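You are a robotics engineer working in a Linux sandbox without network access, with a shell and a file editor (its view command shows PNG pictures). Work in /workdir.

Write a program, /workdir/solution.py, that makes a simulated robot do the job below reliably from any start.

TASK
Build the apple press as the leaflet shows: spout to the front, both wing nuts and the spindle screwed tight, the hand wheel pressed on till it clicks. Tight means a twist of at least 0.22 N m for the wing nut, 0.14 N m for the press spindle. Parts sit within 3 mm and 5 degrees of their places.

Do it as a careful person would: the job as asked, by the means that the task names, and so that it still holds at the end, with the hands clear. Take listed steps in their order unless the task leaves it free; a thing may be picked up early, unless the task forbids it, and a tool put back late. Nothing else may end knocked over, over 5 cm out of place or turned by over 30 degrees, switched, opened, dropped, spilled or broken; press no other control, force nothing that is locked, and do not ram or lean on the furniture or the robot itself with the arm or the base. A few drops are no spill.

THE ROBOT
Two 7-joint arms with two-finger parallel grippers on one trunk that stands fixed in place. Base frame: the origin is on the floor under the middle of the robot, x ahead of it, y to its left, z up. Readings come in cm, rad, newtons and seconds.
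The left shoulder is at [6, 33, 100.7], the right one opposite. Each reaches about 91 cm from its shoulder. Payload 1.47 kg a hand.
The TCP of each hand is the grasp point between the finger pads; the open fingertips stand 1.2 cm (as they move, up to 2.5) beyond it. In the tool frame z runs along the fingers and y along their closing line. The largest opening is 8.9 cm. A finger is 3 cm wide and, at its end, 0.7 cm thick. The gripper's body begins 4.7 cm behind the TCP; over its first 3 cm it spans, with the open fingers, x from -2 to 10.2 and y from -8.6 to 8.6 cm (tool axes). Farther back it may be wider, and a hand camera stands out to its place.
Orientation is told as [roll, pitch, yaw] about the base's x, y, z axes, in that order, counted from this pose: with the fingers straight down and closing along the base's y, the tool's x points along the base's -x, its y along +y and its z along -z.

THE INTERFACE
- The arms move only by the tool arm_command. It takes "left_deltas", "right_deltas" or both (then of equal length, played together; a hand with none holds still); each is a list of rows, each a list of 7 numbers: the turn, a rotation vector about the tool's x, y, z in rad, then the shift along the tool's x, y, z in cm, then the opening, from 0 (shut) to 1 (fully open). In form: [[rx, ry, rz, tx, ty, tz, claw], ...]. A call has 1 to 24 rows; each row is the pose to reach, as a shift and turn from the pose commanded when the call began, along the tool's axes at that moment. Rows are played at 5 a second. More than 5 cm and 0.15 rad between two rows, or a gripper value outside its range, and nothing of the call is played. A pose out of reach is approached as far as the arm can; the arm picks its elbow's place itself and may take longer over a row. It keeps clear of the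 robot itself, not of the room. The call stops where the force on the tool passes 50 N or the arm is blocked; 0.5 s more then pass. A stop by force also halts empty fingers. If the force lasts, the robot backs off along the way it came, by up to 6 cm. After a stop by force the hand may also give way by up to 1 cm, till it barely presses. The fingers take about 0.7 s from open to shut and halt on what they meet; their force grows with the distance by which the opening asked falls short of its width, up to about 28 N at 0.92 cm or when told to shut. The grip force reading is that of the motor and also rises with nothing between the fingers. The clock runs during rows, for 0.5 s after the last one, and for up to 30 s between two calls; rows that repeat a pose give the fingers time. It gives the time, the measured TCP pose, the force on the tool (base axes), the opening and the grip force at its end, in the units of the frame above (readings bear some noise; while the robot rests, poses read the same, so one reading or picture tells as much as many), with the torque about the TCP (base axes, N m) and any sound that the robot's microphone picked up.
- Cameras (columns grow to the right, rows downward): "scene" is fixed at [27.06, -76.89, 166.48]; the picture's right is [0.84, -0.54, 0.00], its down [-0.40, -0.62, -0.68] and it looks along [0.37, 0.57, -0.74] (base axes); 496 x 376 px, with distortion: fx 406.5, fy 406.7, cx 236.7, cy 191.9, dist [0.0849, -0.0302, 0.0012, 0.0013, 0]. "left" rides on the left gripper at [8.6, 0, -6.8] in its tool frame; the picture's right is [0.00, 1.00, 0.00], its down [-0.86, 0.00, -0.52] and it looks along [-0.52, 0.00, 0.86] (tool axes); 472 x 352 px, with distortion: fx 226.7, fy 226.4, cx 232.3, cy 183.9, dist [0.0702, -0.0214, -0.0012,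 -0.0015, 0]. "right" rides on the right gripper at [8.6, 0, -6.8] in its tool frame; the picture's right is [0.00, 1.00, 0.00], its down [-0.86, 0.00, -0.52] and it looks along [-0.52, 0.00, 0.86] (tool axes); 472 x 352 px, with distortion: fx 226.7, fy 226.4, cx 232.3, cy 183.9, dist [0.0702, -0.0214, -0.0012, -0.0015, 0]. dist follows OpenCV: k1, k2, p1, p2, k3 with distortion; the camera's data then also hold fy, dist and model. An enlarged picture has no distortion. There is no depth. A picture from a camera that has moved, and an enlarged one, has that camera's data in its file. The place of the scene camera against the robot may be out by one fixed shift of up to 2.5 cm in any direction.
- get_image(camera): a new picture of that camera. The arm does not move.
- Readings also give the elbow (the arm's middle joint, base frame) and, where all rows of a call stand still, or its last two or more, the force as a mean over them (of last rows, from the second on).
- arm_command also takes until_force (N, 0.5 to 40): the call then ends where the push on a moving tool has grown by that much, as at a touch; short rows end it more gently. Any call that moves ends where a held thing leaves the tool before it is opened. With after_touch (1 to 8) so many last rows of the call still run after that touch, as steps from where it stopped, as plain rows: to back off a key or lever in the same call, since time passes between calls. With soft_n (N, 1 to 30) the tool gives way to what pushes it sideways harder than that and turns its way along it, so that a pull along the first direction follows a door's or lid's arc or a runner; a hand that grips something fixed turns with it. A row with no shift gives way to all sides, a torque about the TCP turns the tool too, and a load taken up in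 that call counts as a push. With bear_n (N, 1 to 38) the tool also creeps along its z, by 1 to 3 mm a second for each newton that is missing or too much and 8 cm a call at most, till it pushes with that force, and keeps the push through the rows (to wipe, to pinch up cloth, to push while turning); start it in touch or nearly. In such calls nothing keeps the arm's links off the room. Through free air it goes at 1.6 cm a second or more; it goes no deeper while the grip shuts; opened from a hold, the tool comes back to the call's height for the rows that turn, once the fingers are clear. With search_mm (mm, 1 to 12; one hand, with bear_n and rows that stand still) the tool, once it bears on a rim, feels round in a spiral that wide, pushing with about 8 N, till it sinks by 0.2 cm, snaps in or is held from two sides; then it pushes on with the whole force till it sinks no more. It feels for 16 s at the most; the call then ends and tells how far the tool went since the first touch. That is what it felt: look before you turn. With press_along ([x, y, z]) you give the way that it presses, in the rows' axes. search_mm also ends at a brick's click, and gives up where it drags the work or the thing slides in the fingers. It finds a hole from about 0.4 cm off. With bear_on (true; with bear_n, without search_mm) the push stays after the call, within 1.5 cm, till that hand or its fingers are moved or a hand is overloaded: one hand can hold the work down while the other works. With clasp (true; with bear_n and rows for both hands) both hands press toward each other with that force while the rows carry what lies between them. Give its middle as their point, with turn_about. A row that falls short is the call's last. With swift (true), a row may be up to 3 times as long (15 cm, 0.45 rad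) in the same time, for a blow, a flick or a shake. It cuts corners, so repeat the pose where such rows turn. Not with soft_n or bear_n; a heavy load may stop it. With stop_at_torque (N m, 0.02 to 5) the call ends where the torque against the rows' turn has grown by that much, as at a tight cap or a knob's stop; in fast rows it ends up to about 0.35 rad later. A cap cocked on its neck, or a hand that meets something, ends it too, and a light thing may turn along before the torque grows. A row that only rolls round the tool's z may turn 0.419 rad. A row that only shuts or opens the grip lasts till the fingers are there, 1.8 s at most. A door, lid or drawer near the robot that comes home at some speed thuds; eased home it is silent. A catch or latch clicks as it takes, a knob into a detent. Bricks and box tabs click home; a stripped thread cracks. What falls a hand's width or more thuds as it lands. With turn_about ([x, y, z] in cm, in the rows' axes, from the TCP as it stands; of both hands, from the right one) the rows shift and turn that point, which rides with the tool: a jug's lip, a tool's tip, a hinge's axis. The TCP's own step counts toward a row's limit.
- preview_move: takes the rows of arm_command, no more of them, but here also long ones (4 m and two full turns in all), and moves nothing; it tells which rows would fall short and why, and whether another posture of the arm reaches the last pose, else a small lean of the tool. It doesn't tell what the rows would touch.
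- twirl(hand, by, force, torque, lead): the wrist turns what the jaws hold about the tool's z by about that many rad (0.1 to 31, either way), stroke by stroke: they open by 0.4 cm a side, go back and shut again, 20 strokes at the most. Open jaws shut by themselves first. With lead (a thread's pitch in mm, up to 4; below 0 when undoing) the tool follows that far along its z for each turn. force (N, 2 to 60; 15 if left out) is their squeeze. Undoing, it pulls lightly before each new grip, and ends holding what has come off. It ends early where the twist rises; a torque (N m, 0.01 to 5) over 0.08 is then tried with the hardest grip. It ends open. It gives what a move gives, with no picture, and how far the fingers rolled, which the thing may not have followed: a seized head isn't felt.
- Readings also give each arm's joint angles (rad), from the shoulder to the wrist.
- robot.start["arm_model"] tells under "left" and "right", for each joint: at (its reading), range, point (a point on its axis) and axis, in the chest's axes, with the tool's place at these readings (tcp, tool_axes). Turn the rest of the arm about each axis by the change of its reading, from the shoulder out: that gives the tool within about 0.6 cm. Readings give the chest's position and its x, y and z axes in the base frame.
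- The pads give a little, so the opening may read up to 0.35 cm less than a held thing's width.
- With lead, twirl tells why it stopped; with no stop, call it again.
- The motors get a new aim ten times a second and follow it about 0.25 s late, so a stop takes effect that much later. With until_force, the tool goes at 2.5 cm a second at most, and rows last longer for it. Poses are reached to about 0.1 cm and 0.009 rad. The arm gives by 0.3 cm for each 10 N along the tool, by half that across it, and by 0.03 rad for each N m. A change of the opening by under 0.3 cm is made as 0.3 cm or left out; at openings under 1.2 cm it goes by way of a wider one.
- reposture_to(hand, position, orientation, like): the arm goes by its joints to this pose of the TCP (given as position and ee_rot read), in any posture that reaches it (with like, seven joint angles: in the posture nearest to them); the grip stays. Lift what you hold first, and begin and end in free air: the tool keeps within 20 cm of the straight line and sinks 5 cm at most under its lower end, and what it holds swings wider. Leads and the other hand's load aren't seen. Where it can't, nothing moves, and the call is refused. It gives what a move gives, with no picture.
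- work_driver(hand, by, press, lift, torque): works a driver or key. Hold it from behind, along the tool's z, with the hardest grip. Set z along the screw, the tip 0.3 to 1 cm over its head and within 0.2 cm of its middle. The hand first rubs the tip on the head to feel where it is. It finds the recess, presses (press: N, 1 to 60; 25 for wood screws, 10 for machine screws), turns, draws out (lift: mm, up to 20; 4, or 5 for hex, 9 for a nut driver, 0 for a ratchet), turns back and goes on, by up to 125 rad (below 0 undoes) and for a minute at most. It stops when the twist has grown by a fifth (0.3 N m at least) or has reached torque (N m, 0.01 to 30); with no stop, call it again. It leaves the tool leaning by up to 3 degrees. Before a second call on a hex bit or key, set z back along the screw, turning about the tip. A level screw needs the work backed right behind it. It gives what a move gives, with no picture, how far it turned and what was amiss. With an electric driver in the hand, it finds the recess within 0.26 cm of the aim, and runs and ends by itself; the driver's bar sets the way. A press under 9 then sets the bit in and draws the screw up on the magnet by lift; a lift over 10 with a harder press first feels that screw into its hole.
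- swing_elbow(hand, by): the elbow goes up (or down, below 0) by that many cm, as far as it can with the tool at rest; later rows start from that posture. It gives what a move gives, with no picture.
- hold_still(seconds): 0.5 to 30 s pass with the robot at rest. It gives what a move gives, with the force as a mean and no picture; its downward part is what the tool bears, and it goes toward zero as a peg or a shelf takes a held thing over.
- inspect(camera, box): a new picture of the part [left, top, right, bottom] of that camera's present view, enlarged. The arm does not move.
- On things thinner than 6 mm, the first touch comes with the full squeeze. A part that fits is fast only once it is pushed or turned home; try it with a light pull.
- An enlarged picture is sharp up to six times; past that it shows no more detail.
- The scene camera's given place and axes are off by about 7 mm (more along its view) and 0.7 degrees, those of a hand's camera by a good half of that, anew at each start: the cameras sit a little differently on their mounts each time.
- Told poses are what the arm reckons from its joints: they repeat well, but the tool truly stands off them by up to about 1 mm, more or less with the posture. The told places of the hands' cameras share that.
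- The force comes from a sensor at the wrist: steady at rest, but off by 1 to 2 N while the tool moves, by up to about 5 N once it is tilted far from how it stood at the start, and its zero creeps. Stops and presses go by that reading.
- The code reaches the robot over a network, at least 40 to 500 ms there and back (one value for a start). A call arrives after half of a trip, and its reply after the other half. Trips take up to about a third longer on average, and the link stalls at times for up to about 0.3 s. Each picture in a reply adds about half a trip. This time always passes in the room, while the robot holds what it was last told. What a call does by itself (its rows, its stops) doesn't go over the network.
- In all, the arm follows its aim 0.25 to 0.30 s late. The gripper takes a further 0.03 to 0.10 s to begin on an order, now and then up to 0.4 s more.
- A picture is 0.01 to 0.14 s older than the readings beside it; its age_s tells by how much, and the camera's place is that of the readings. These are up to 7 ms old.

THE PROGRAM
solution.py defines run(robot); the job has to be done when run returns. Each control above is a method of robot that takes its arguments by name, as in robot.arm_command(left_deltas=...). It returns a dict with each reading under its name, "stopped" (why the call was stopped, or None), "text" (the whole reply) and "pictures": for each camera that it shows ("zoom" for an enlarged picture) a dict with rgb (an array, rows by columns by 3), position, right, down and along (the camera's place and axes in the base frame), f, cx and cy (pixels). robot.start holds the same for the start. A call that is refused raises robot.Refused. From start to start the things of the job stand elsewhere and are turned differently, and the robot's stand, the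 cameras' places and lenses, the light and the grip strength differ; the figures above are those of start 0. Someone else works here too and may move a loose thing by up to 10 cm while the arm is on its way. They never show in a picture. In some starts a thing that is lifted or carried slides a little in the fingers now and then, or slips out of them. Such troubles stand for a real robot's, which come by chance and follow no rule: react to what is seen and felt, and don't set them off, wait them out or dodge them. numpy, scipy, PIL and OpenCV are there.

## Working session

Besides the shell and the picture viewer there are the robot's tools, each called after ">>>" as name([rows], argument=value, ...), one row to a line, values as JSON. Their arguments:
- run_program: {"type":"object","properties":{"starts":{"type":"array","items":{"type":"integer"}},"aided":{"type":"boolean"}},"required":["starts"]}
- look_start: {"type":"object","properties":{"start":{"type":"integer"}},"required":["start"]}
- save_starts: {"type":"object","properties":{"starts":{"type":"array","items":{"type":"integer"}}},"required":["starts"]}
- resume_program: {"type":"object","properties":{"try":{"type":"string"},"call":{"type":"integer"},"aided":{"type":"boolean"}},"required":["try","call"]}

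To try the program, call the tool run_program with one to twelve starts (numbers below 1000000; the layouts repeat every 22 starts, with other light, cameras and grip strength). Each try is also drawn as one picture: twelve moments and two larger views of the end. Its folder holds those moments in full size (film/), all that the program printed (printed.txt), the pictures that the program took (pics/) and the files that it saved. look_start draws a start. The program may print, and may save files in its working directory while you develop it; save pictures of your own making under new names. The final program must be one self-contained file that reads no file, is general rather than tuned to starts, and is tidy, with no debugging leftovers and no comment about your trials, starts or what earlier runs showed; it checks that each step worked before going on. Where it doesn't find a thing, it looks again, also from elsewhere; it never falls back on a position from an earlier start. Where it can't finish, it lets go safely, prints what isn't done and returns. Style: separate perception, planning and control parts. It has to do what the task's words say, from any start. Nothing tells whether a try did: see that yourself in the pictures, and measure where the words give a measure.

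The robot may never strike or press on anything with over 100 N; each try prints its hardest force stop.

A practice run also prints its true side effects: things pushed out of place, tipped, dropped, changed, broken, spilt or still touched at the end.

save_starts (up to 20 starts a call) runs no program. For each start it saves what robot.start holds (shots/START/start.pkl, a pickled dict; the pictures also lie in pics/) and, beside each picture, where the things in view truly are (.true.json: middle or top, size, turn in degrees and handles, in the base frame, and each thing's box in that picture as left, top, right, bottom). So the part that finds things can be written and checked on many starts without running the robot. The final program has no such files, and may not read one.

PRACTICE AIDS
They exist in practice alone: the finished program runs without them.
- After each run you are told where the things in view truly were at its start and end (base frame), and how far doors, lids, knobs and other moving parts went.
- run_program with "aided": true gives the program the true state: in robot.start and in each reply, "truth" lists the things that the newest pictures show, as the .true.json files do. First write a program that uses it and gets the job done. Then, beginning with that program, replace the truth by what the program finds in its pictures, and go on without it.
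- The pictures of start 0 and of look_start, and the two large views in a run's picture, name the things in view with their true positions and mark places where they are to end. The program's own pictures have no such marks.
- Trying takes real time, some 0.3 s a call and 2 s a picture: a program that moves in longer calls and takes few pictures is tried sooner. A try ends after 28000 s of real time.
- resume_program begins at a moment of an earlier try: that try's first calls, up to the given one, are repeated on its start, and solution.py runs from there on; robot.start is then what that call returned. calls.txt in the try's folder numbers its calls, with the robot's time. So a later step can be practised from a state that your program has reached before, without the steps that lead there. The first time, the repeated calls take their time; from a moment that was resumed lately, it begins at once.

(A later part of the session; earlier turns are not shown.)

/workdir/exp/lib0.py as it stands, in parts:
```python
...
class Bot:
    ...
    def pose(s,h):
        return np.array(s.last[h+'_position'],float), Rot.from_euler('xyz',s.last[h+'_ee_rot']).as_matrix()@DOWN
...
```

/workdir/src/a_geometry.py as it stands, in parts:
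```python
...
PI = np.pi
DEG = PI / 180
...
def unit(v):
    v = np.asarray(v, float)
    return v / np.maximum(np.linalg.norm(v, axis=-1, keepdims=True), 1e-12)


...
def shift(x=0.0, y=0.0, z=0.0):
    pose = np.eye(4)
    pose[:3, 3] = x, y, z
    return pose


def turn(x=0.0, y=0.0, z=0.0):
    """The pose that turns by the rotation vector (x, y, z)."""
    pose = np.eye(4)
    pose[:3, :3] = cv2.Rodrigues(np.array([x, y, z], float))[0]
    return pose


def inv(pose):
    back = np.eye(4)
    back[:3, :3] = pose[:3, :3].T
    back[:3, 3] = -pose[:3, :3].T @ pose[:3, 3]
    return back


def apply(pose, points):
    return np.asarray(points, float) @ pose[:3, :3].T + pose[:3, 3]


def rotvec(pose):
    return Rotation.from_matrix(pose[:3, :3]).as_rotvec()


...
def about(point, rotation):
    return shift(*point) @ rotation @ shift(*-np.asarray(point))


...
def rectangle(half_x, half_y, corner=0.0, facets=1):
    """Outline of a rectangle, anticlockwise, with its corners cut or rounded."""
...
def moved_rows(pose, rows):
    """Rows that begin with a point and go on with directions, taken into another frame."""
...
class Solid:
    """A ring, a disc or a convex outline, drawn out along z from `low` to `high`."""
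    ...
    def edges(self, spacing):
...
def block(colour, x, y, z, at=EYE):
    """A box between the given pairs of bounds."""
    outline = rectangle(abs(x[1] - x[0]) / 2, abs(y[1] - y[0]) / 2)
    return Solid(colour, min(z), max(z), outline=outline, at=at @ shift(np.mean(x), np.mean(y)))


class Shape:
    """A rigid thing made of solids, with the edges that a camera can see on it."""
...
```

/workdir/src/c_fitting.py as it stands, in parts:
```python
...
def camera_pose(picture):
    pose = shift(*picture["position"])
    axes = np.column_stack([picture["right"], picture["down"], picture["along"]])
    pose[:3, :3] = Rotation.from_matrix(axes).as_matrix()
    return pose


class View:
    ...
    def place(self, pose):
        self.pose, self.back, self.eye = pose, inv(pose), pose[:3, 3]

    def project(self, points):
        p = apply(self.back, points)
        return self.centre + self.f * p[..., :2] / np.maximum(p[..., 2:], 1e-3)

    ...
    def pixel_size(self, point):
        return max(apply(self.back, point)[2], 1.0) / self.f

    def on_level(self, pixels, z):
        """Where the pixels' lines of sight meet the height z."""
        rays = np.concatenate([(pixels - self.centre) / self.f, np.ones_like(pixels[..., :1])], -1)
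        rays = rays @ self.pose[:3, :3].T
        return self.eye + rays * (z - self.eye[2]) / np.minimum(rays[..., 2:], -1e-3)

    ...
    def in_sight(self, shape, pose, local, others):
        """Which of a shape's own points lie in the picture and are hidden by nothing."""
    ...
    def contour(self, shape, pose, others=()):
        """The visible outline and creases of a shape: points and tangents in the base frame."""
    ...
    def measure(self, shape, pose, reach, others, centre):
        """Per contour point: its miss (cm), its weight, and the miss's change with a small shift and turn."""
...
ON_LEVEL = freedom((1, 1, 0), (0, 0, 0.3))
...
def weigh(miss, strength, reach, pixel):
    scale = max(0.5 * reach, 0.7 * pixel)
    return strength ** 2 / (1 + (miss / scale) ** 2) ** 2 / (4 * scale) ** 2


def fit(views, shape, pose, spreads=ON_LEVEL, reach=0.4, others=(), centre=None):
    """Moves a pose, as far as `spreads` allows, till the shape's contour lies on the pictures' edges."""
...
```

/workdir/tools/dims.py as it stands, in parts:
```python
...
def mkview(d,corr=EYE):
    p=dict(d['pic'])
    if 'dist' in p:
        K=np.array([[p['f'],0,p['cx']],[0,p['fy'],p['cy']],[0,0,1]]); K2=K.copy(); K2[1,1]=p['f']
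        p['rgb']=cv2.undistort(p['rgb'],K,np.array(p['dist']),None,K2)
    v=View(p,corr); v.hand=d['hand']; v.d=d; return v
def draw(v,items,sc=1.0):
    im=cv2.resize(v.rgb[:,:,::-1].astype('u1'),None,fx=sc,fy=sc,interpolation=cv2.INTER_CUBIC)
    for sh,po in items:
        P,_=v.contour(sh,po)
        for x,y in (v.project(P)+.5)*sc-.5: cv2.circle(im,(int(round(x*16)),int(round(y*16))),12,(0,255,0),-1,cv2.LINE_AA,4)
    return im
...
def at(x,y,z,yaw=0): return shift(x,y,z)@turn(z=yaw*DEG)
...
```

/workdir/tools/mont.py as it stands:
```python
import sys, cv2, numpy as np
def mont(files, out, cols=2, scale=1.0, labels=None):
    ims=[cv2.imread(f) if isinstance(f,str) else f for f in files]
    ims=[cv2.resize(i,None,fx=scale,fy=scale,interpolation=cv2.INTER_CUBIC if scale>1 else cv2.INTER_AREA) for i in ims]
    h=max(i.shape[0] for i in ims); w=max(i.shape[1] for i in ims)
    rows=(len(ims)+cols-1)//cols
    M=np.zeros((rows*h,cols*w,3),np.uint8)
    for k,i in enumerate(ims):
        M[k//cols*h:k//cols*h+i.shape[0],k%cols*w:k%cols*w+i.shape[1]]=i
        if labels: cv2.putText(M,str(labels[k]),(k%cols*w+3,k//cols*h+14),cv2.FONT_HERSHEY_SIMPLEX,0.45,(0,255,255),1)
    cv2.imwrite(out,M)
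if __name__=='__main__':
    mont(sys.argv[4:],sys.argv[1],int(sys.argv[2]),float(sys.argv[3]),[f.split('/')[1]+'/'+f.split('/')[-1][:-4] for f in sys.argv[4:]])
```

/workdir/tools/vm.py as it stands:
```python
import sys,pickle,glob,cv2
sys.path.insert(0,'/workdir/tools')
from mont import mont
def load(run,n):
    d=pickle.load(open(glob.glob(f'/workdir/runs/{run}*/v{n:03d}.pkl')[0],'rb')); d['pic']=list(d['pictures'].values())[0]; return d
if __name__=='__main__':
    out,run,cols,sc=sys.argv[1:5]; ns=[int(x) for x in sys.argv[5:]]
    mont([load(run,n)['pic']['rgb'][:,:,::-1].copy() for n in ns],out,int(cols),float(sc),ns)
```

View /workdir/v/a.png

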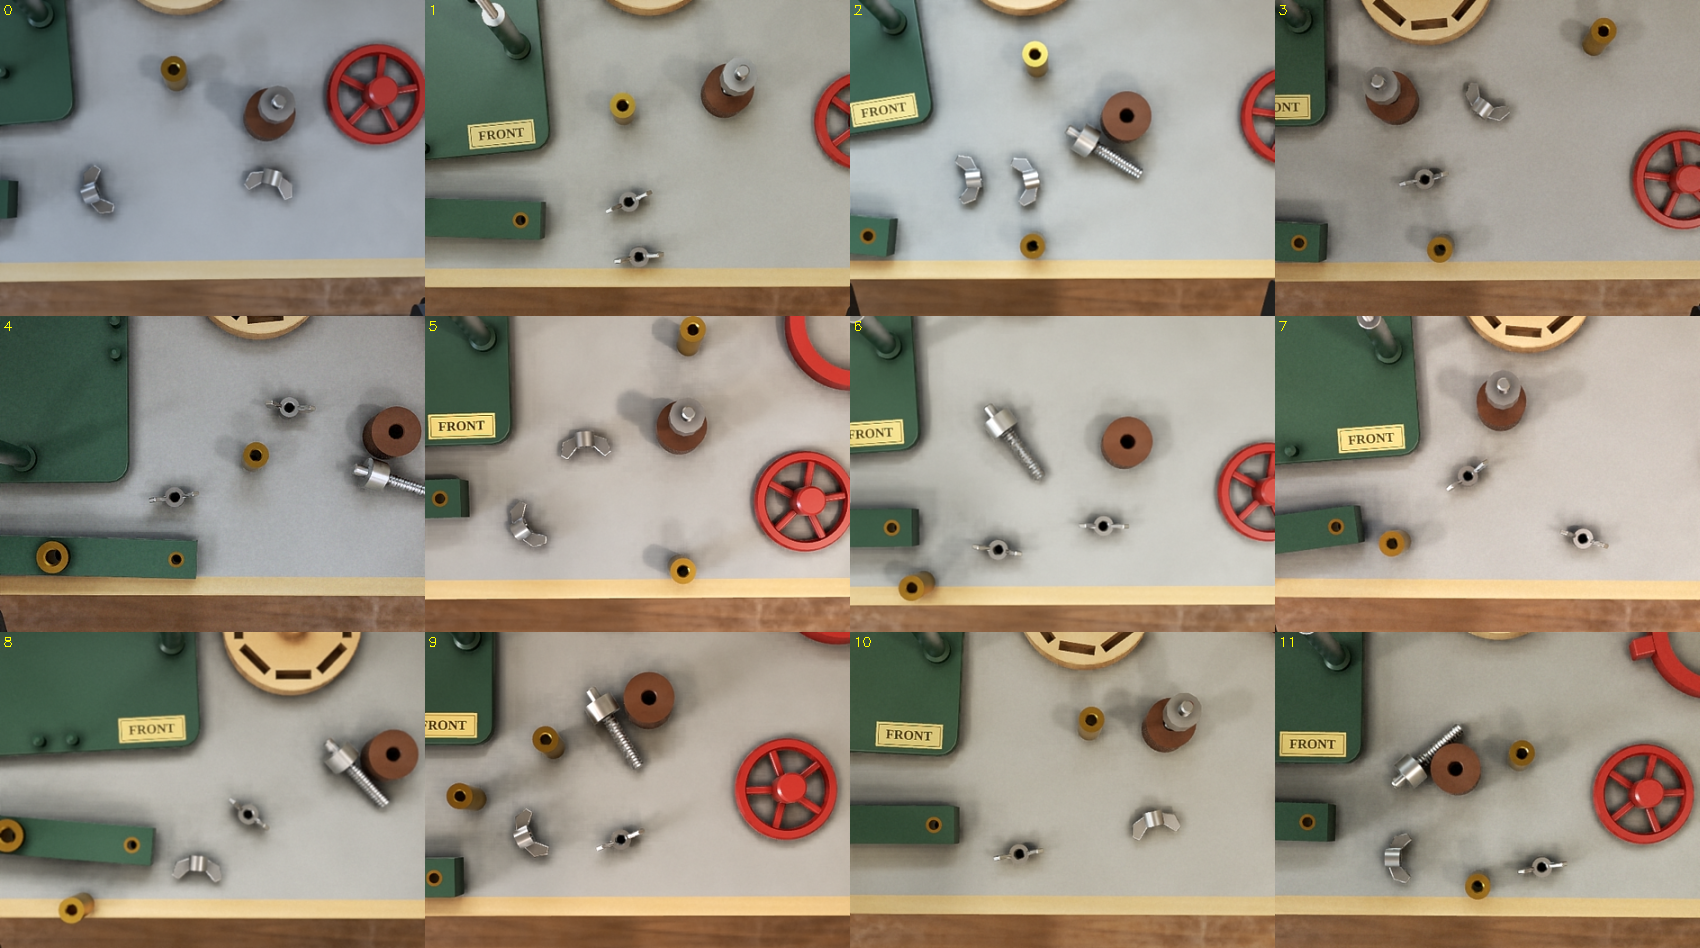

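```bash
cd /workdir; cat > tools/ba2.py <<'EOF'
import os; os.environ['OMP_NUM_THREADS']='1'; os.environ['OPENBLAS_NUM_THREADS']='1'
__name__='x'; exec(open('/workdir/tools/dims.py').read())
import inspect as ins
def tipz(w): return np.sqrt(5.5**2-(w/2-.893)**2)-2.97
@functools.lru_cache(None)
def fingerblock(w):
    t=tipz(w); S=[]
    for s in(-1,1): S+=[block('k',(-1.6,1.6),(s*(w/2-.1),s*(w/2+1.5)),(t-4.2,t+.1)),block('k',(-1.6,1.6),(s*(w/2-.5),s*(w/2+5)),(t-9,t-4))]
    return Shape(S,2,drawn=[])
def toolpose(d):
    h=d['hand']; T=shift(*d[h+'_position']); T[:3,:3]=Rotation.from_euler('xyz',d[h+'_ee_rot']).as_matrix()@np.diag([-1,1,-1]); return T
def defaults(f): return {k:p.default for k,p in ins.signature(f).parameters.items()}
class Mod:
    def __init__(s,f,fixed=(),**kw): s.f=f; s.p={**defaults(f),**kw}; s.keys=[k for k in s.p if k not in fixed]; s.build()
    def build(s):
        s.sh=s.f(**s.p); s.D=[]
        for k in s.keys:
            for e in(1e-4,-1e-4):
                E=s.f(**{**s.p,k:s.p[k]+e}).edges
                if E.shape==s.sh.edges.shape and np.abs(E[:,:3]-s.sh.edges[:,:3]).max()<1e-2: s.D.append((E[:,:3]-s.sh.edges[:,:3])/e); break
            else: s.D.append(np.zeros((len(s.sh.edges),3)))
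        s.D=np.array(s.D).reshape(len(s.keys),len(s.sh.edges),3)
def meas(v,m,po,w,others,c):
    rows=m.sh.edges; sight=apply(inv(po),v.eye)-rows[:,:3]
    a,b=(sight*rows[:,6:9]).sum(1)>0,(sight*rows[:,9:12]).sum(1)>0
    idx=np.flatnonzero((a^b)|(a&(rows[:,12]>0))); idx=idx[v.in_sight(m.sh,po,rows[idx,:3],others)]
    if len(idx)<3: return None
    r=moved_rows(po,rows[idx,:6]); v.contour=lambda *a:(r[:,:3],r[:,3:])
    miss,st,J=v.measure(m.sh,po,w,(),c); del v.contour
    return miss,st,J,np.einsum('knj,nj->nk',m.D[:,idx],J[:,:3]@po[:3,:3])
def BA2(V,things,corr,sched,dims=True,camfree=1):
    mods=list({id(t[0]):t[0] for t in things.values()}.values()); names=list(things)
    for w in sched:
        off={}; n=12+6*len(names)
        for m in mods: off[id(m)]=n; n+=len(m.keys)
        H=np.eye(n)*.3; g=np.zeros(n)
        for v in V:
            v.place(v.told@corr[v.hand]); ho=0 if v.hand=='left' else 6
            for i,k in enumerate(names):
                m,po,S=things[k]; c=apply(po,m.sh.middle)
                r=meas(v,m,po,w,[(a.sh,b) for kk,(a,b,_) in things.items() if kk!=k],c)
                if r is None: continue
                miss,st,J,D=r; px=v.pixel_size(c)
                wt=weigh(miss,st,w,px)*min(1,.04/px)
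                F=np.zeros((len(miss),n)); F[:,12+6*i:18+6*i]=J@S
                Rm=v.pose[:3,:3]; F[:,ho:ho+3]=-J[:,:3]@Rm*camfree; F[:,ho+3:ho+6]=-(J[:,3:]+np.cross(c-v.eye,J[:,:3]))@Rm*.02*camfree
                if dims: F[:,off[id(m)]:off[id(m)]+len(m.keys)]=D*.1
                u=np.flatnonzero(np.abs(F).sum(0)); F=F[:,u]
                H[np.ix_(u,u)]+=F.T@(F*wt[:,None]); g[u]+=F.T@(wt*miss)
        s=np.linalg.solve(H,g)*1.3
        for h,o in(('left',0),('right',6)): corr[h]=corr[h]@shift(*s[o:o+3])@turn(*s[o+3:o+6]*.02)
        for i,k in enumerate(names):
            m,po,S=things[k]; mv=S@s[12+6*i:18+6*i]; things[k][1]=shift(*mv[:3])@about(apply(po,m.sh.middle),turn(*mv[3:]))@po
        if dims:
            for m in mods:
                for j,k in enumerate(m.keys): m.p[k]+=.1*s[off[id(m)]+j]
                m.build()
    for v in V: v.place(v.told@corr[v.hand])
    for h in corr: print(h,corr[h][:3,3].round(3),(rotvec(corr[h])/DEG).round(3))
    if dims:
        for m in mods: print(m.f.__name__,' '.join(f'{k}={x:.2f}' for k,x in m.p.items()))
def views(run,ns):
    V=[mkview(load(run,n)) for n in ns]
    for v in V: v.riders=[(fingerblock(round(v.d[v.hand+'_grip_width'],1)),toolpose(v.d))]
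    return V
EOF
cat > /tmp/t1.py <<'EOF'
exec(open('/workdir/tools/ba2.py').read())
corr,P=pickle.load(open('/workdir/v/ba0.pkl','rb'))
V=views('005',[n for n in range(66) if not 40<=n<=50])+views('007_start0/',[18,19,20,22,23,24,25,27]) if 0 else views('005',[n for n in range(66) if not 40<=n<=50])+views('007_start0',[18,19,20,22,23,24,25,27])
L=ON_LEVEL
th={'disc':[Mod(disc,('bv',),t=2.0,R=4.95),P['disc'],L],'base':[Mod(base,('bv',),t=1.0,pz=1.3),P['base'],L],'hoop':[Mod(hoop,('bv','lt','lz')),P['hoop'],L],'beam':[Mod(beam),P['beam'],L],'sp':[Mod(spacer),P['sp'],L],'plate':[Mod(plate,('bv',)),P['plate'],L],'pan':[Mod(pan,('fl',)),P['pan'],L]}
BA2(V,th,corr,[.4,.3,.3,.2,.2,.15,.15,.1,.1,.1])
v=V[1]
def back(n,px,z): return V[n].on_level(np.array(px,float),z)
c=back(1,[195,80],74.85); t=(back(1,[72,110],74.85)+back(1,[283,168],74.85))/2; d=unit(t-c); N=shift(*(c-.7*d))@turn(z=np.arctan2(d[1],d[0]))@turn(z=PI/2)@turn(x=PI/2)
c=back(3,[195,114],83.6); print(c)
w=back(4,[244,104],76.8); print(w)
mn=Mod(nut)
th.update({'nut':[mn,N,L],'spindle':[Mod(spindle,l=6.0),shift(c[0],c[1],74.5),L],'holder':[Mod(holder,('b',)),shift(c[0],c[1],74),L],'wheel':[Mod(wheel),shift(w[0],w[1],74)@turn(z=0),L],'rack':[Mod(rack),at(55.9,18.5,74,-88),L]})
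ms=Mod(stave)
for i in range(4):
    for j in(-1,1): th[f's{i}{j}']=[ms,at(55.9,18.5,74.6,-88)@shift(4.6*(i-1.5),3.2*j),L]
for k in('wheel','spindle'):
    m=th[k][0]; th[k][1]=max((fit([V[3],V[4]],m.sh,th[k][1]@turn(z=a*DEG),reach=.4) for a in range(0,72 if k=='wheel' else 30,10)),key=lambda f:f.support).pose
BA2(V,th,corr,[.5,.4,.3,.3,.2,.2,.15,.15,.1,.1,.08,.08])
for k,t in th.items(): print(k,t[1][:3,3].round(2),end=' ')
pickle.dump((corr,{k:(t[0].f.__name__,t[0].p,t[1]) for k,t in th.items()}),open('/workdir/v/ba1.pkl','wb'))
it=[(a.sh,b) for a,b,_ in th.values()]
def draw2(v):
    im=v.rgb[:,:,::-1].astype('u1').copy()
    for sh,po in it:
        for x,y in v.project(v.contour(sh,po,[o for o in it if o[1] is not po])[0]): cv2.circle(im,(int(round(x*16)),int(round(y*16))),10,(0,255,0),-1,cv2.LINE_AA,4)
    return im
mont([draw2(V[n]) for n in (1,29,31,7,34,46)],'/workdir/v/a.png',3)
EOF
time python3 /tmp/t1.py
```

```text
left [-0.098  0.351  0.606] [-0.046  0.011 -0.371]
right [0.433 0.09  0.423] [-0.435  0.457  0.529]
disc t=1.80 kr=1.58 R=4.90 sw=1.62 st=0.42 bv=0.08
base t=1.28 c=1.89 px=10.76 pr=0.90 ph=9.49 rr=0.35 fx=1.49 fy=-8.54 bx=7.10 by=4.90 pp=0.43 pz=1.18 lx=8.57 ly=-7.83 lw=3.02 lh=1.13 bv=0.15 cr=1.18 ch=0.61
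hoop ri=4.68 lw=0.74 lz=0.00 bv=0.10 lt=1.60
beam h=2.39 br=1.40 bb=0.65 hx=10.75 hr=0.70 hb=0.41
spacer r=1.09 b=0.54
plate t=1.17 r=1.59 cr=1.04 h=6.10 bv=0.20
pan ri=7.69 fl=0.30 pr=0.79 pz=1.43 sr=0.60 sz=0.83 rz=2.19
[ 63.84566591 -41.97732622  83.6       ]
[ 65.97628525 -52.02760942  76.8       ]
left [-0.092  0.358  0.588] [-0.038 -0.007 -0.366]
right [0.413 0.088 0.433] [-0.441  0.488  0.51 ]
disc t=1.80 kr=1.58 R=4.89 sw=1.62 st=0.42 bv=0.08
base t=1.29 c=1.94 px=10.76 pr=0.90 ph=9.49 rr=0.35 fx=1.48 fy=-8.44 bx=7.02 by=4.94 pp=0.47 pz=1.17 lx=8.53 ly=-7.84 lw=2.98 lh=1.13 bv=0.15 cr=1.19 ch=0.62
hoop ri=4.68 lw=0.74 lz=0.00 bv=0.10 lt=1.60
beam h=2.40 br=1.40 bb=0.65 hx=10.75 hr=0.70 hb=0.41
spacer r=1.09 b=0.54
plate t=1.18 r=1.59 cr=1.04 h=6.11 bv=0.20
pan ri=7.69 fl=0.30 pr=0.63 pz=1.38 sr=0.60 sz=0.84 rz=2.19
nut r=0.88 h=1.31 t=0.17 a=0.26 bx=1.93 bz=0.74 cx=2.25 cz=1.83 dx=1.72 dz=2.22 e=1.33 b=0.52
spindle l=5.89 r=0.60 cr=1.41 ch=1.83 pr=0.49 ph=1.44
holder r=2.19 h=2.79 b=0.70
wheel R=4.57 ri=3.77 t=1.00 hr=1.30 h=2.60 sr=0.23 sz=0.68 bv=0.23 hb=0.23
rack a=9.49 b=4.99 h=1.79
stave b=0.10
disc [ 79.96 -34.02  74.  ] base [ 72.53 -10.86  74.  ] hoop [ 85.21 -52.81  74.  ] beam [57.47 -6.26 74.  ] sp [ 67.77 -33.59  74.  ] plate [70.45 37.31 74.  ] pan [81.92 15.62 74.  ] nut [ 59.14 -42.37  74.85] spindle [ 64.14 -41.91  74.5 ] holder [ 64.14 -41.92  74.  ] wheel [ 66.09 -51.98  74.  ] rack [55.96 18.5  74.  ] s0-1 [52.52 25.28 74.6 ] s01 [58.92 25.48 74.6 ] s1-1 [52.68 20.68 74.6 ] s11 [59.06 20.9  74.6 ] s2-1 [52.83 16.09 74.6 ] s21 [59.21 16.3  74.6 ] s3-1 [52.98 11.49 74.6 ] s31 [59.37 11.71 74.6 ] 
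real	1m38.448s
user	1m38.009s
sys	0m0.360s
```

View /workdir/v/a.png

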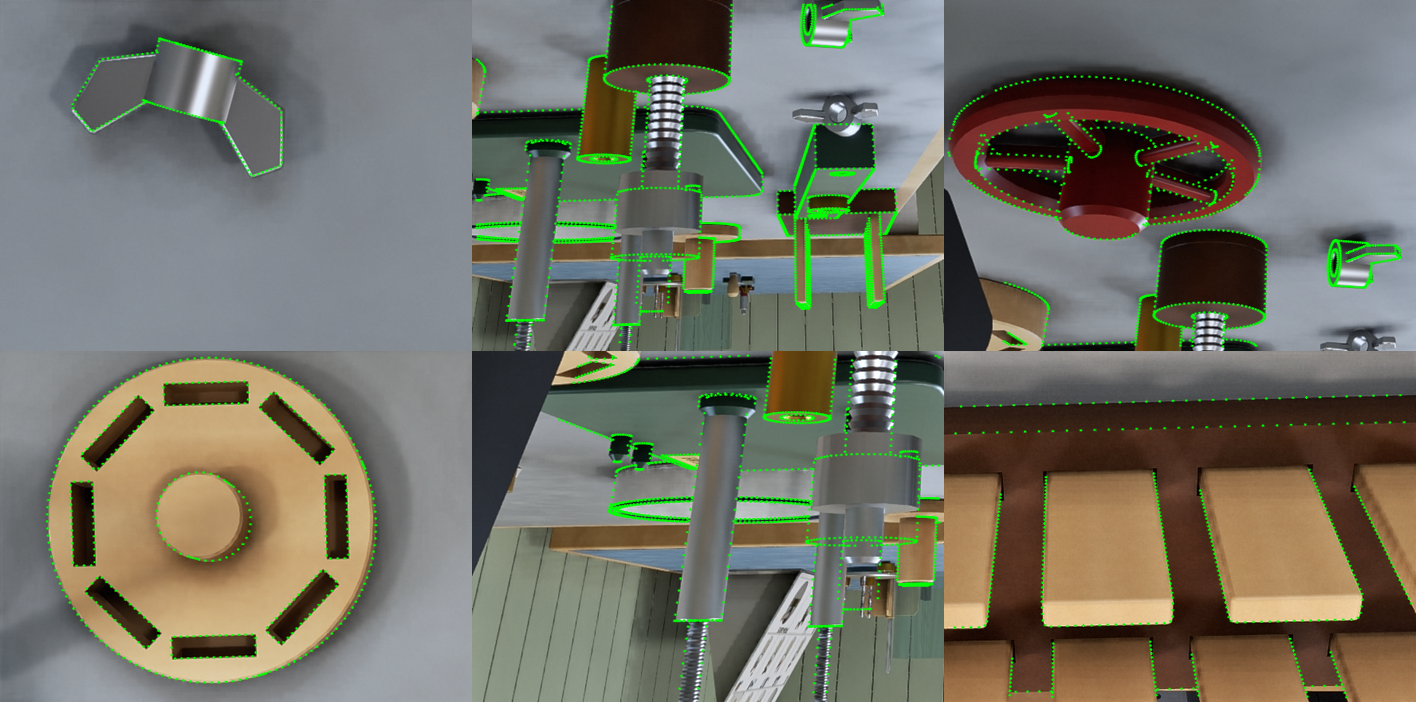

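```bash
cd /workdir; cat >> tools/ba2.py <<'EOF'
def pads(w,hx=1.5,yi=0.0,yo=.68,tz=0.0,c=.3,bv=.08,bx=.85,by=1.27,bz=.8,ln=3.9):
    t=tipz(w)+tz; S=[]
    for s in(1,-1):
        A=turn(z=0 if s>0 else PI)@shift(0,w/2,t)@turn(x=-PI/2)
        S.append(Solid('k',yi,yo,outline=rectangle(hx,ln/2,c,3)+(0,ln/2),bevel=(bv,bv),at=A))
        S.append(Solid('k',yo,by,outline=rectangle(bx,2,bx*.8,4)+(0,2+bz),at=A))
    return Shape(S,.1)
EOF
cat > /tmp/t2.py <<'EOF'
exec(open('/workdir/tools/ba2.py').read())
corr,P=pickle.load(open('/workdir/v/ba1.pkl','rb'))
V=[mkview(load('007_start0',n)) for n in(9,10,11,15,16,17)]
ims=[]
for v in V:
    v.place(v.told@corr[v.hand]); w=v.d[v.hand+'_grip_width']; T=toolpose(v.d)
    M=inv(T)@v.told; print(w,M[:3,3].round(3),(rotvec(inv(turn(y=-31.25*DEG)@turn(z=PI/2))@M)/DEG).round(2))
    v.rgb=255*(v.rgb/255)**.6
    ims.append(draw(v,[(pads(w),T)],1.15))
mont(ims,'/workdir/v/a.png',3)
EOF
python3 /tmp/t2.py
```

```text
8.88 [ 8.695 -0.057 -6.706] [0.22 0.06 0.03]
4.89 [ 8.687 -0.057 -6.699] [0.22 0.06 0.03]
1.8 [ 8.687 -0.057 -6.699] [0.22 0.06 0.03]
8.88 [ 8.678 -0.009 -6.851] [ 0.27 -0.02 -0.03]
4.89 [ 8.678e+00  1.000e-03 -6.851e+00] [ 0.27 -0.02 -0.03]
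1.8 [ 8.67  -0.009 -6.845] [ 0.27 -0.02 -0.03]
```

View /workdir/v/a.png

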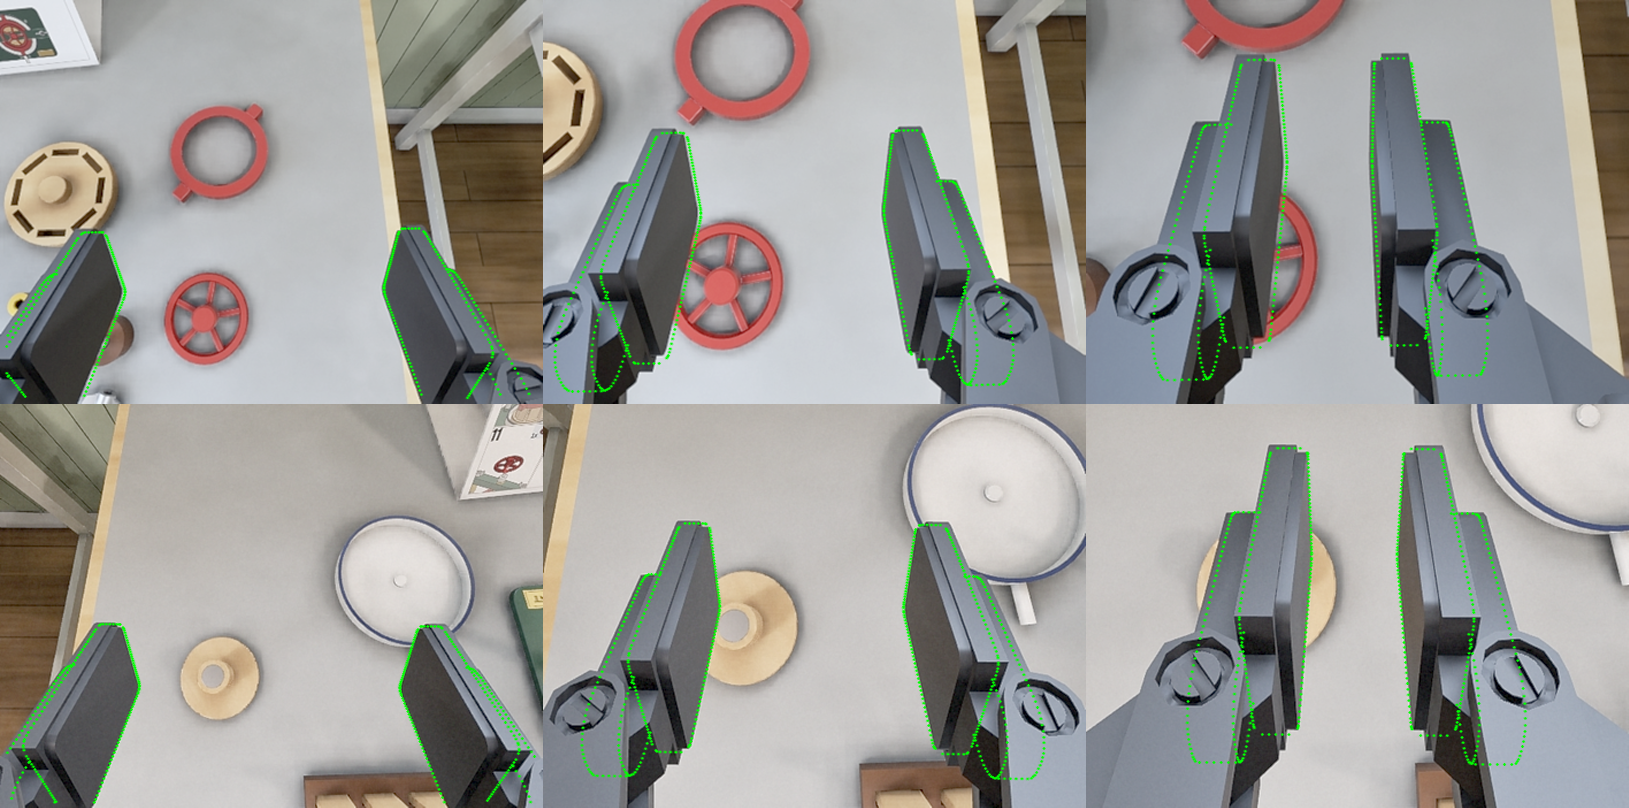

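```bash
cd /workdir; cat > /tmp/t3.py <<'EOF'
exec(open('/workdir/tools/ba2.py').read())
np.set_printoptions(suppress=True,linewidth=200)
for run,ns in(('005',[0,6,10,18,26,35,40,51,55,58,59]),('007_start0',[0,9,23,24,25,27,12,18,19,20]),('007_start1',[0,9,23,24,25,27,12,18,19,20])):
    for n in ns:
        d=load(run,n); T=toolpose(d); C=camera_pose(d['pic']); M=inv(T)@C
        print(run,n,d['hand'][0],M[:3,3].round(2),(rotvec(inv(turn(y=-31.25*DEG)@turn(z=PI/2))@M)/DEG).round(2),'world',(C[:3,3]-apply(T,[8.63,0,-6.8])).round(2))
EOF
python3 /tmp/t3.py
```

```text
005 0 r [ 8.69 -0.03 -6.72] [ 0.23  0.02 -0.01] world [ 0.1   0.03 -0.03]
005 6 r [ 8.71 -0.02 -6.7 ] [0.24 0.04 0.  ] world [ 0.12  0.02 -0.04]
005 10 r [ 8.79 -0.01 -6.74] [ 0.16 -0.06  0.05] world [ 0.16  0.01 -0.05]
005 18 r [ 8.65 -0.11 -6.78] [ 0.12 -0.09 -0.02] world [ 0.12 -0.   -0.02]
005 26 r [ 8.62 -0.08 -6.76] [ 0.1  -0.02 -0.09] world [ 0.08  0.02 -0.03]
005 35 r [ 8.7   0.   -6.74] [ 0.32  0.01 -0.01] world [ 0.09 -0.   -0.02]
005 40 r [ 8.65 -0.03 -6.68] [ 0.24  0.03 -0.01] world [ 0.13  0.03 -0.01]
005 51 l [ 8.65  0.02 -6.85] [ 0.21  0.01 -0.01] world [-0.   -0.02  0.05]
005 55 l [ 8.62  0.04 -6.82] [0.22 0.04 0.01] world [-0.01 -0.04  0.02]
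005 58 l [ 8.66 -0.05 -6.82] [0.04 0.16 0.05] world [-0.05  0.03  0.02]
005 59 l [ 8.64 -0.03 -6.83] [0.15 0.12 0.1 ] world [-0.03  0.02  0.02]
007_start0 0 r [ 8.69 -0.02 -6.74] [0.28 0.03 0.04] world [ 0.09  0.02 -0.02]
007_start0 9 r [ 8.69 -0.06 -6.71] [0.22 0.06 0.03] world [ 0.11  0.06 -0.01]
007_start0 23 r [ 8.7  -0.05 -6.71] [0.17 0.06 0.01] world [ 0.11  0.05 -0.04]
007_start0 24 r [ 8.6  -0.09 -6.8 ] [ 0.17 -0.12 -0.03] world [ 0.08  0.04 -0.01]
007_start0 25 r [ 8.73  0.06 -6.74] [0.07 0.12 0.06] world [ 0.09  0.08 -0.04]
007_start0 27 r [ 8.58 -0.08 -6.73] [ 0.08 -0.12 -0.06] world [ 0.09  0.01 -0.07]
007_start0 12 l [ 8.64  0.02 -6.85] [ 0.21  0.03 -0.03] world [-0.01 -0.02  0.05]
007_start0 18 l [ 8.62  0.04 -6.85] [0.22 0.07 0.07] world [-0.03 -0.04  0.04]
007_start0 19 l [ 8.67  0.04 -6.84] [ 0.14 -0.11 -0.07] world [-0.03 -0.04  0.05]
007_start0 20 l [ 8.62 -0.05 -6.85] [0.2  0.12 0.01] world [-0.06 -0.    0.05]
007_start1 0 r [ 8.7   0.09 -6.73] [ 0.07 -0.06 -0.05] world [ 0.09 -0.09 -0.02]
007_start1 9 r [ 8.69  0.05 -6.69] [0.02 0.02 0.03] world [ 0.12 -0.05 -0.02]
007_start1 23 r [ 8.75  0.05 -6.72] [0.05 0.01 0.  ] world [ 0.14 -0.05 -0.01]
007_start1 24 r [ 8.71 -0.07 -6.69] [0.03 0.02 0.04] world [ 0.08 -0.09 -0.09]
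007_start1 25 r [ 8.62  0.09 -6.75] [ 0.05 -0.12 -0.06] world [ 0.09 -0.03 -0.06]
007_start1 27 r [ 8.64 -0.11 -6.75] [0.13 0.12 0.01] world [ 0.09 -0.06 -0.05]
007_start1 12 l [ 8.67 -0.05 -6.84] [-0.01 -0.04  0.03] world [0.02 0.05 0.06]
007_start1 18 l [ 8.65 -0.02 -6.86] [-0.07 -0.03 -0.  ] world [-0.01  0.02  0.06]
007_start1 19 l [ 8.64  0.02 -6.84] [ 0.05  0.02 -0.02] world [-0.02 -0.01  0.04]
007_start1 20 l [ 8.7  -0.05 -6.81] [ 0.06 -0.15 -0.12] world [-0.03  0.08  0.02]
```

```bash
cd /workdir
cat >> tools/ba2.py <<'EOF'
MOUNT0=shift(8.63,0,-6.8)@turn(y=-31.25*DEG)@turn(z=PI/2)
_views=views
def views(run,ns):
    V=_views(run,ns)
    for v in V: v.told=toolpose(v.d)@MOUNT0; v.place(v.told)
    return V
def pads(w,hx=1.5,yi=0.03,ym=.22,yo=.7,tz=0.0,c=.3,ri=.08,bv=.06,bx=.85,by=1.27,bz=.8,ln=3.9):
    t=tipz(w)+tz; S=[];D=[]
    for s in(1,-1):
        A=turn(z=0 if s>0 else PI)@shift(0,w/2,t)@turn(x=-PI/2)
        D.append(Solid('k',yi,ym,outline=rectangle(hx-ri,ln/2-ri,c-.05,3)+(0,ln/2),bevel=(bv,0),at=A))
        D.append(Solid('k',ym,yo,outline=rectangle(hx,ln/2,c,3)+(0,ln/2),at=A))
        D.append(Solid('k',yo,by,outline=rectangle(bx,2,bx*.8,4)+(0,2+bz),at=A))
    sh=Shape(D,.12); e=sh.edges; e[:,12]=0
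    sh.edges=e[np.abs(e[:,2]-(t-1.4))<1.6+0*e[:,0]] if 0 else e
    e[e[:,2]<tipz(w)-2.9,6:12]=0
    return sh
EOF
cat > /tmp/t4.py <<'EOF'
exec(open('/workdir/tools/ba2.py').read())
np.set_printoptions(suppress=True,linewidth=200)
corr,P=pickle.load(open('/workdir/v/ba1.pkl','rb'))
V=views('005',[n for n in range(66) if not 40<=n<=50])+views('007_start0',[18,19,20,22,23,24,25,27])
mods={}; th={}
for k,(fn,p,po) in P.items():
    if fn=='spindle': p['l']=5.35
    if fn not in mods: mods[fn]=Mod(globals()[fn],() if fn in('spindle','nut','holder','pan') else tuple(p),**p)
    th[k]=[mods[fn],po,ON_LEVEL]
th={k:t for k,t in th.items() if not(k[0]=='s' and k[1] in'12')}
BA2(V,th,corr,[.3,.2,.2,.15,.1,.1,.1,.08])
for k,t in th.items(): print(k,t[1][:3,3].round(2),end=' ')
pickle.dump((corr,{k:(t[0].f.__name__,t[0].p,t[1]) for k,t in th.items()}),open('/workdir/v/ba2.pkl','wb'))
# finger dims with these cameras
F=views('007_start0',(9,10,11,15,16,17)); p=defaults(pads); p.pop('w')
for it in range(8):
    keys=list(p); n=len(keys)+12; H=np.eye(n)*1.; g=np.zeros(n)
    for v in F:
        v.riders=[]; v.place(v.told@corr[v.hand]); w=v.d[v.hand+'_grip_width']; T=toolpose(v.d)
        m=Mod(pads,('w',),w=w,**p); r=meas(v,m,T,[.2,.15,.1,.06,.05,.04,.04,.04][it],(),T[:3,3]); miss,st,J,D=r
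        wt=weigh(miss,st,.1 if it<3 else .04,.02); A=np.zeros((len(miss),n)); A[:,:len(keys)]=D*.05
        o=len(keys)+(0 if v.hand=='left' else 6); Rm=v.pose[:3,:3]; A[:,o:o+3]=-J[:,:3]@Rm*.002; A[:,o+3:o+6]=-(J[:,3:]+np.cross(T[:3,3]-v.eye,J[:,:3]))@Rm*.00003
        H+=A.T@(A*wt[:,None]); g+=A.T@(wt*miss)
    s=np.linalg.solve(H,g)
    for j,k in enumerate(keys): p[k]+=.05*s[j]
    for h,o in(('left',len(keys)),('right',len(keys)+6)): corr[h]=corr[h]@shift(*s[o:o+3]*.002)@turn(*s[o+3:o+6]*.00003)
print(); print({k:round(float(x),3) for k,x in p.items()})
for h in corr: print(h,corr[h][:3,3].round(3),(rotvec(corr[h])/DEG).round(3))
for v in F: v.rgb=255*(v.rgb/255)**.6
mont([draw(v,[(pads(v.d[v.hand+'_grip_width'],**p),toolpose(v.d))],1.15) for v in F[:3]],'/workdir/v/a.png',3)
EOF
time python3 /tmp/t4.py
```

```text
left [-0.085  0.366  0.566] [ 0.103  0.014 -0.247]
right [0.441 0.022 0.41 ] [-0.35   0.461  0.447]
disc t=1.80 kr=1.58 R=4.89 sw=1.62 st=0.42 bv=0.08
base t=1.29 c=1.94 px=10.76 pr=0.90 ph=9.49 rr=0.35 fx=1.48 fy=-8.44 bx=7.02 by=4.94 pp=0.47 pz=1.17 lx=8.53 ly=-7.84 lw=2.98 lh=1.13 bv=0.15 cr=1.19 ch=0.62
hoop ri=4.68 lw=0.74 lz=0.00 bv=0.10 lt=1.60
beam h=2.40 br=1.40 bb=0.65 hx=10.75 hr=0.70 hb=0.41
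spacer r=1.09 b=0.54
plate t=1.18 r=1.59 cr=1.04 h=6.11 bv=0.20
pan ri=7.68 fl=0.21 pr=0.61 pz=1.37 sr=0.60 sz=0.84 rz=2.19
nut r=0.92 h=1.32 t=0.17 a=0.28 bx=1.97 bz=0.80 cx=2.25 cz=1.91 dx=1.73 dz=2.25 e=1.41 b=0.53
spindle l=5.39 r=0.58 cr=1.40 ch=1.60 pr=0.49 ph=1.37
holder r=2.19 h=2.78 b=0.60
wheel R=4.57 ri=3.77 t=1.00 hr=1.30 h=2.60 sr=0.23 sz=0.68 bv=0.23 hb=0.23
rack a=9.49 b=4.99 h=1.79
stave b=0.10
disc [ 79.83 -34.03  74.  ] base [ 72.43 -10.86  74.  ] hoop [ 85.12 -52.83  74.  ] beam [57.35 -6.25 74.  ] sp [ 67.62 -33.62  74.  ] plate [70.43 37.31 74.  ] pan [81.86 15.61 74.  ] nut [ 59.04 -42.4   74.85] spindle [ 64.   -41.97  74.5 ] holder [ 64.   -41.96  74.  ] wheel [ 65.96 -52.04  74.  ] rack [55.91 18.53 74.  ] s0-1 [52.5  25.32 74.6 ] s01 [58.89 25.53 74.6 ] s3-1 [52.91 11.53 74.6 ] s31 [59.3  11.74 74.6 ] 
{'hx': 1.584, 'yi': 0.006, 'ym': 0.23, 'yo': 0.705, 'tz': -0.042, 'c': 0.334, 'ri': 0.074, 'bv': 0.051, 'bx': 0.857, 'by': 1.359, 'bz': 0.8, 'ln': 3.9}
left [-0.089  0.365  0.565] [ 0.103  0.014 -0.247]
right [0.441 0.022 0.41 ] [-0.35   0.461  0.447]
real	0m39.163s
user	0m38.882s
sys	0m0.280s
```

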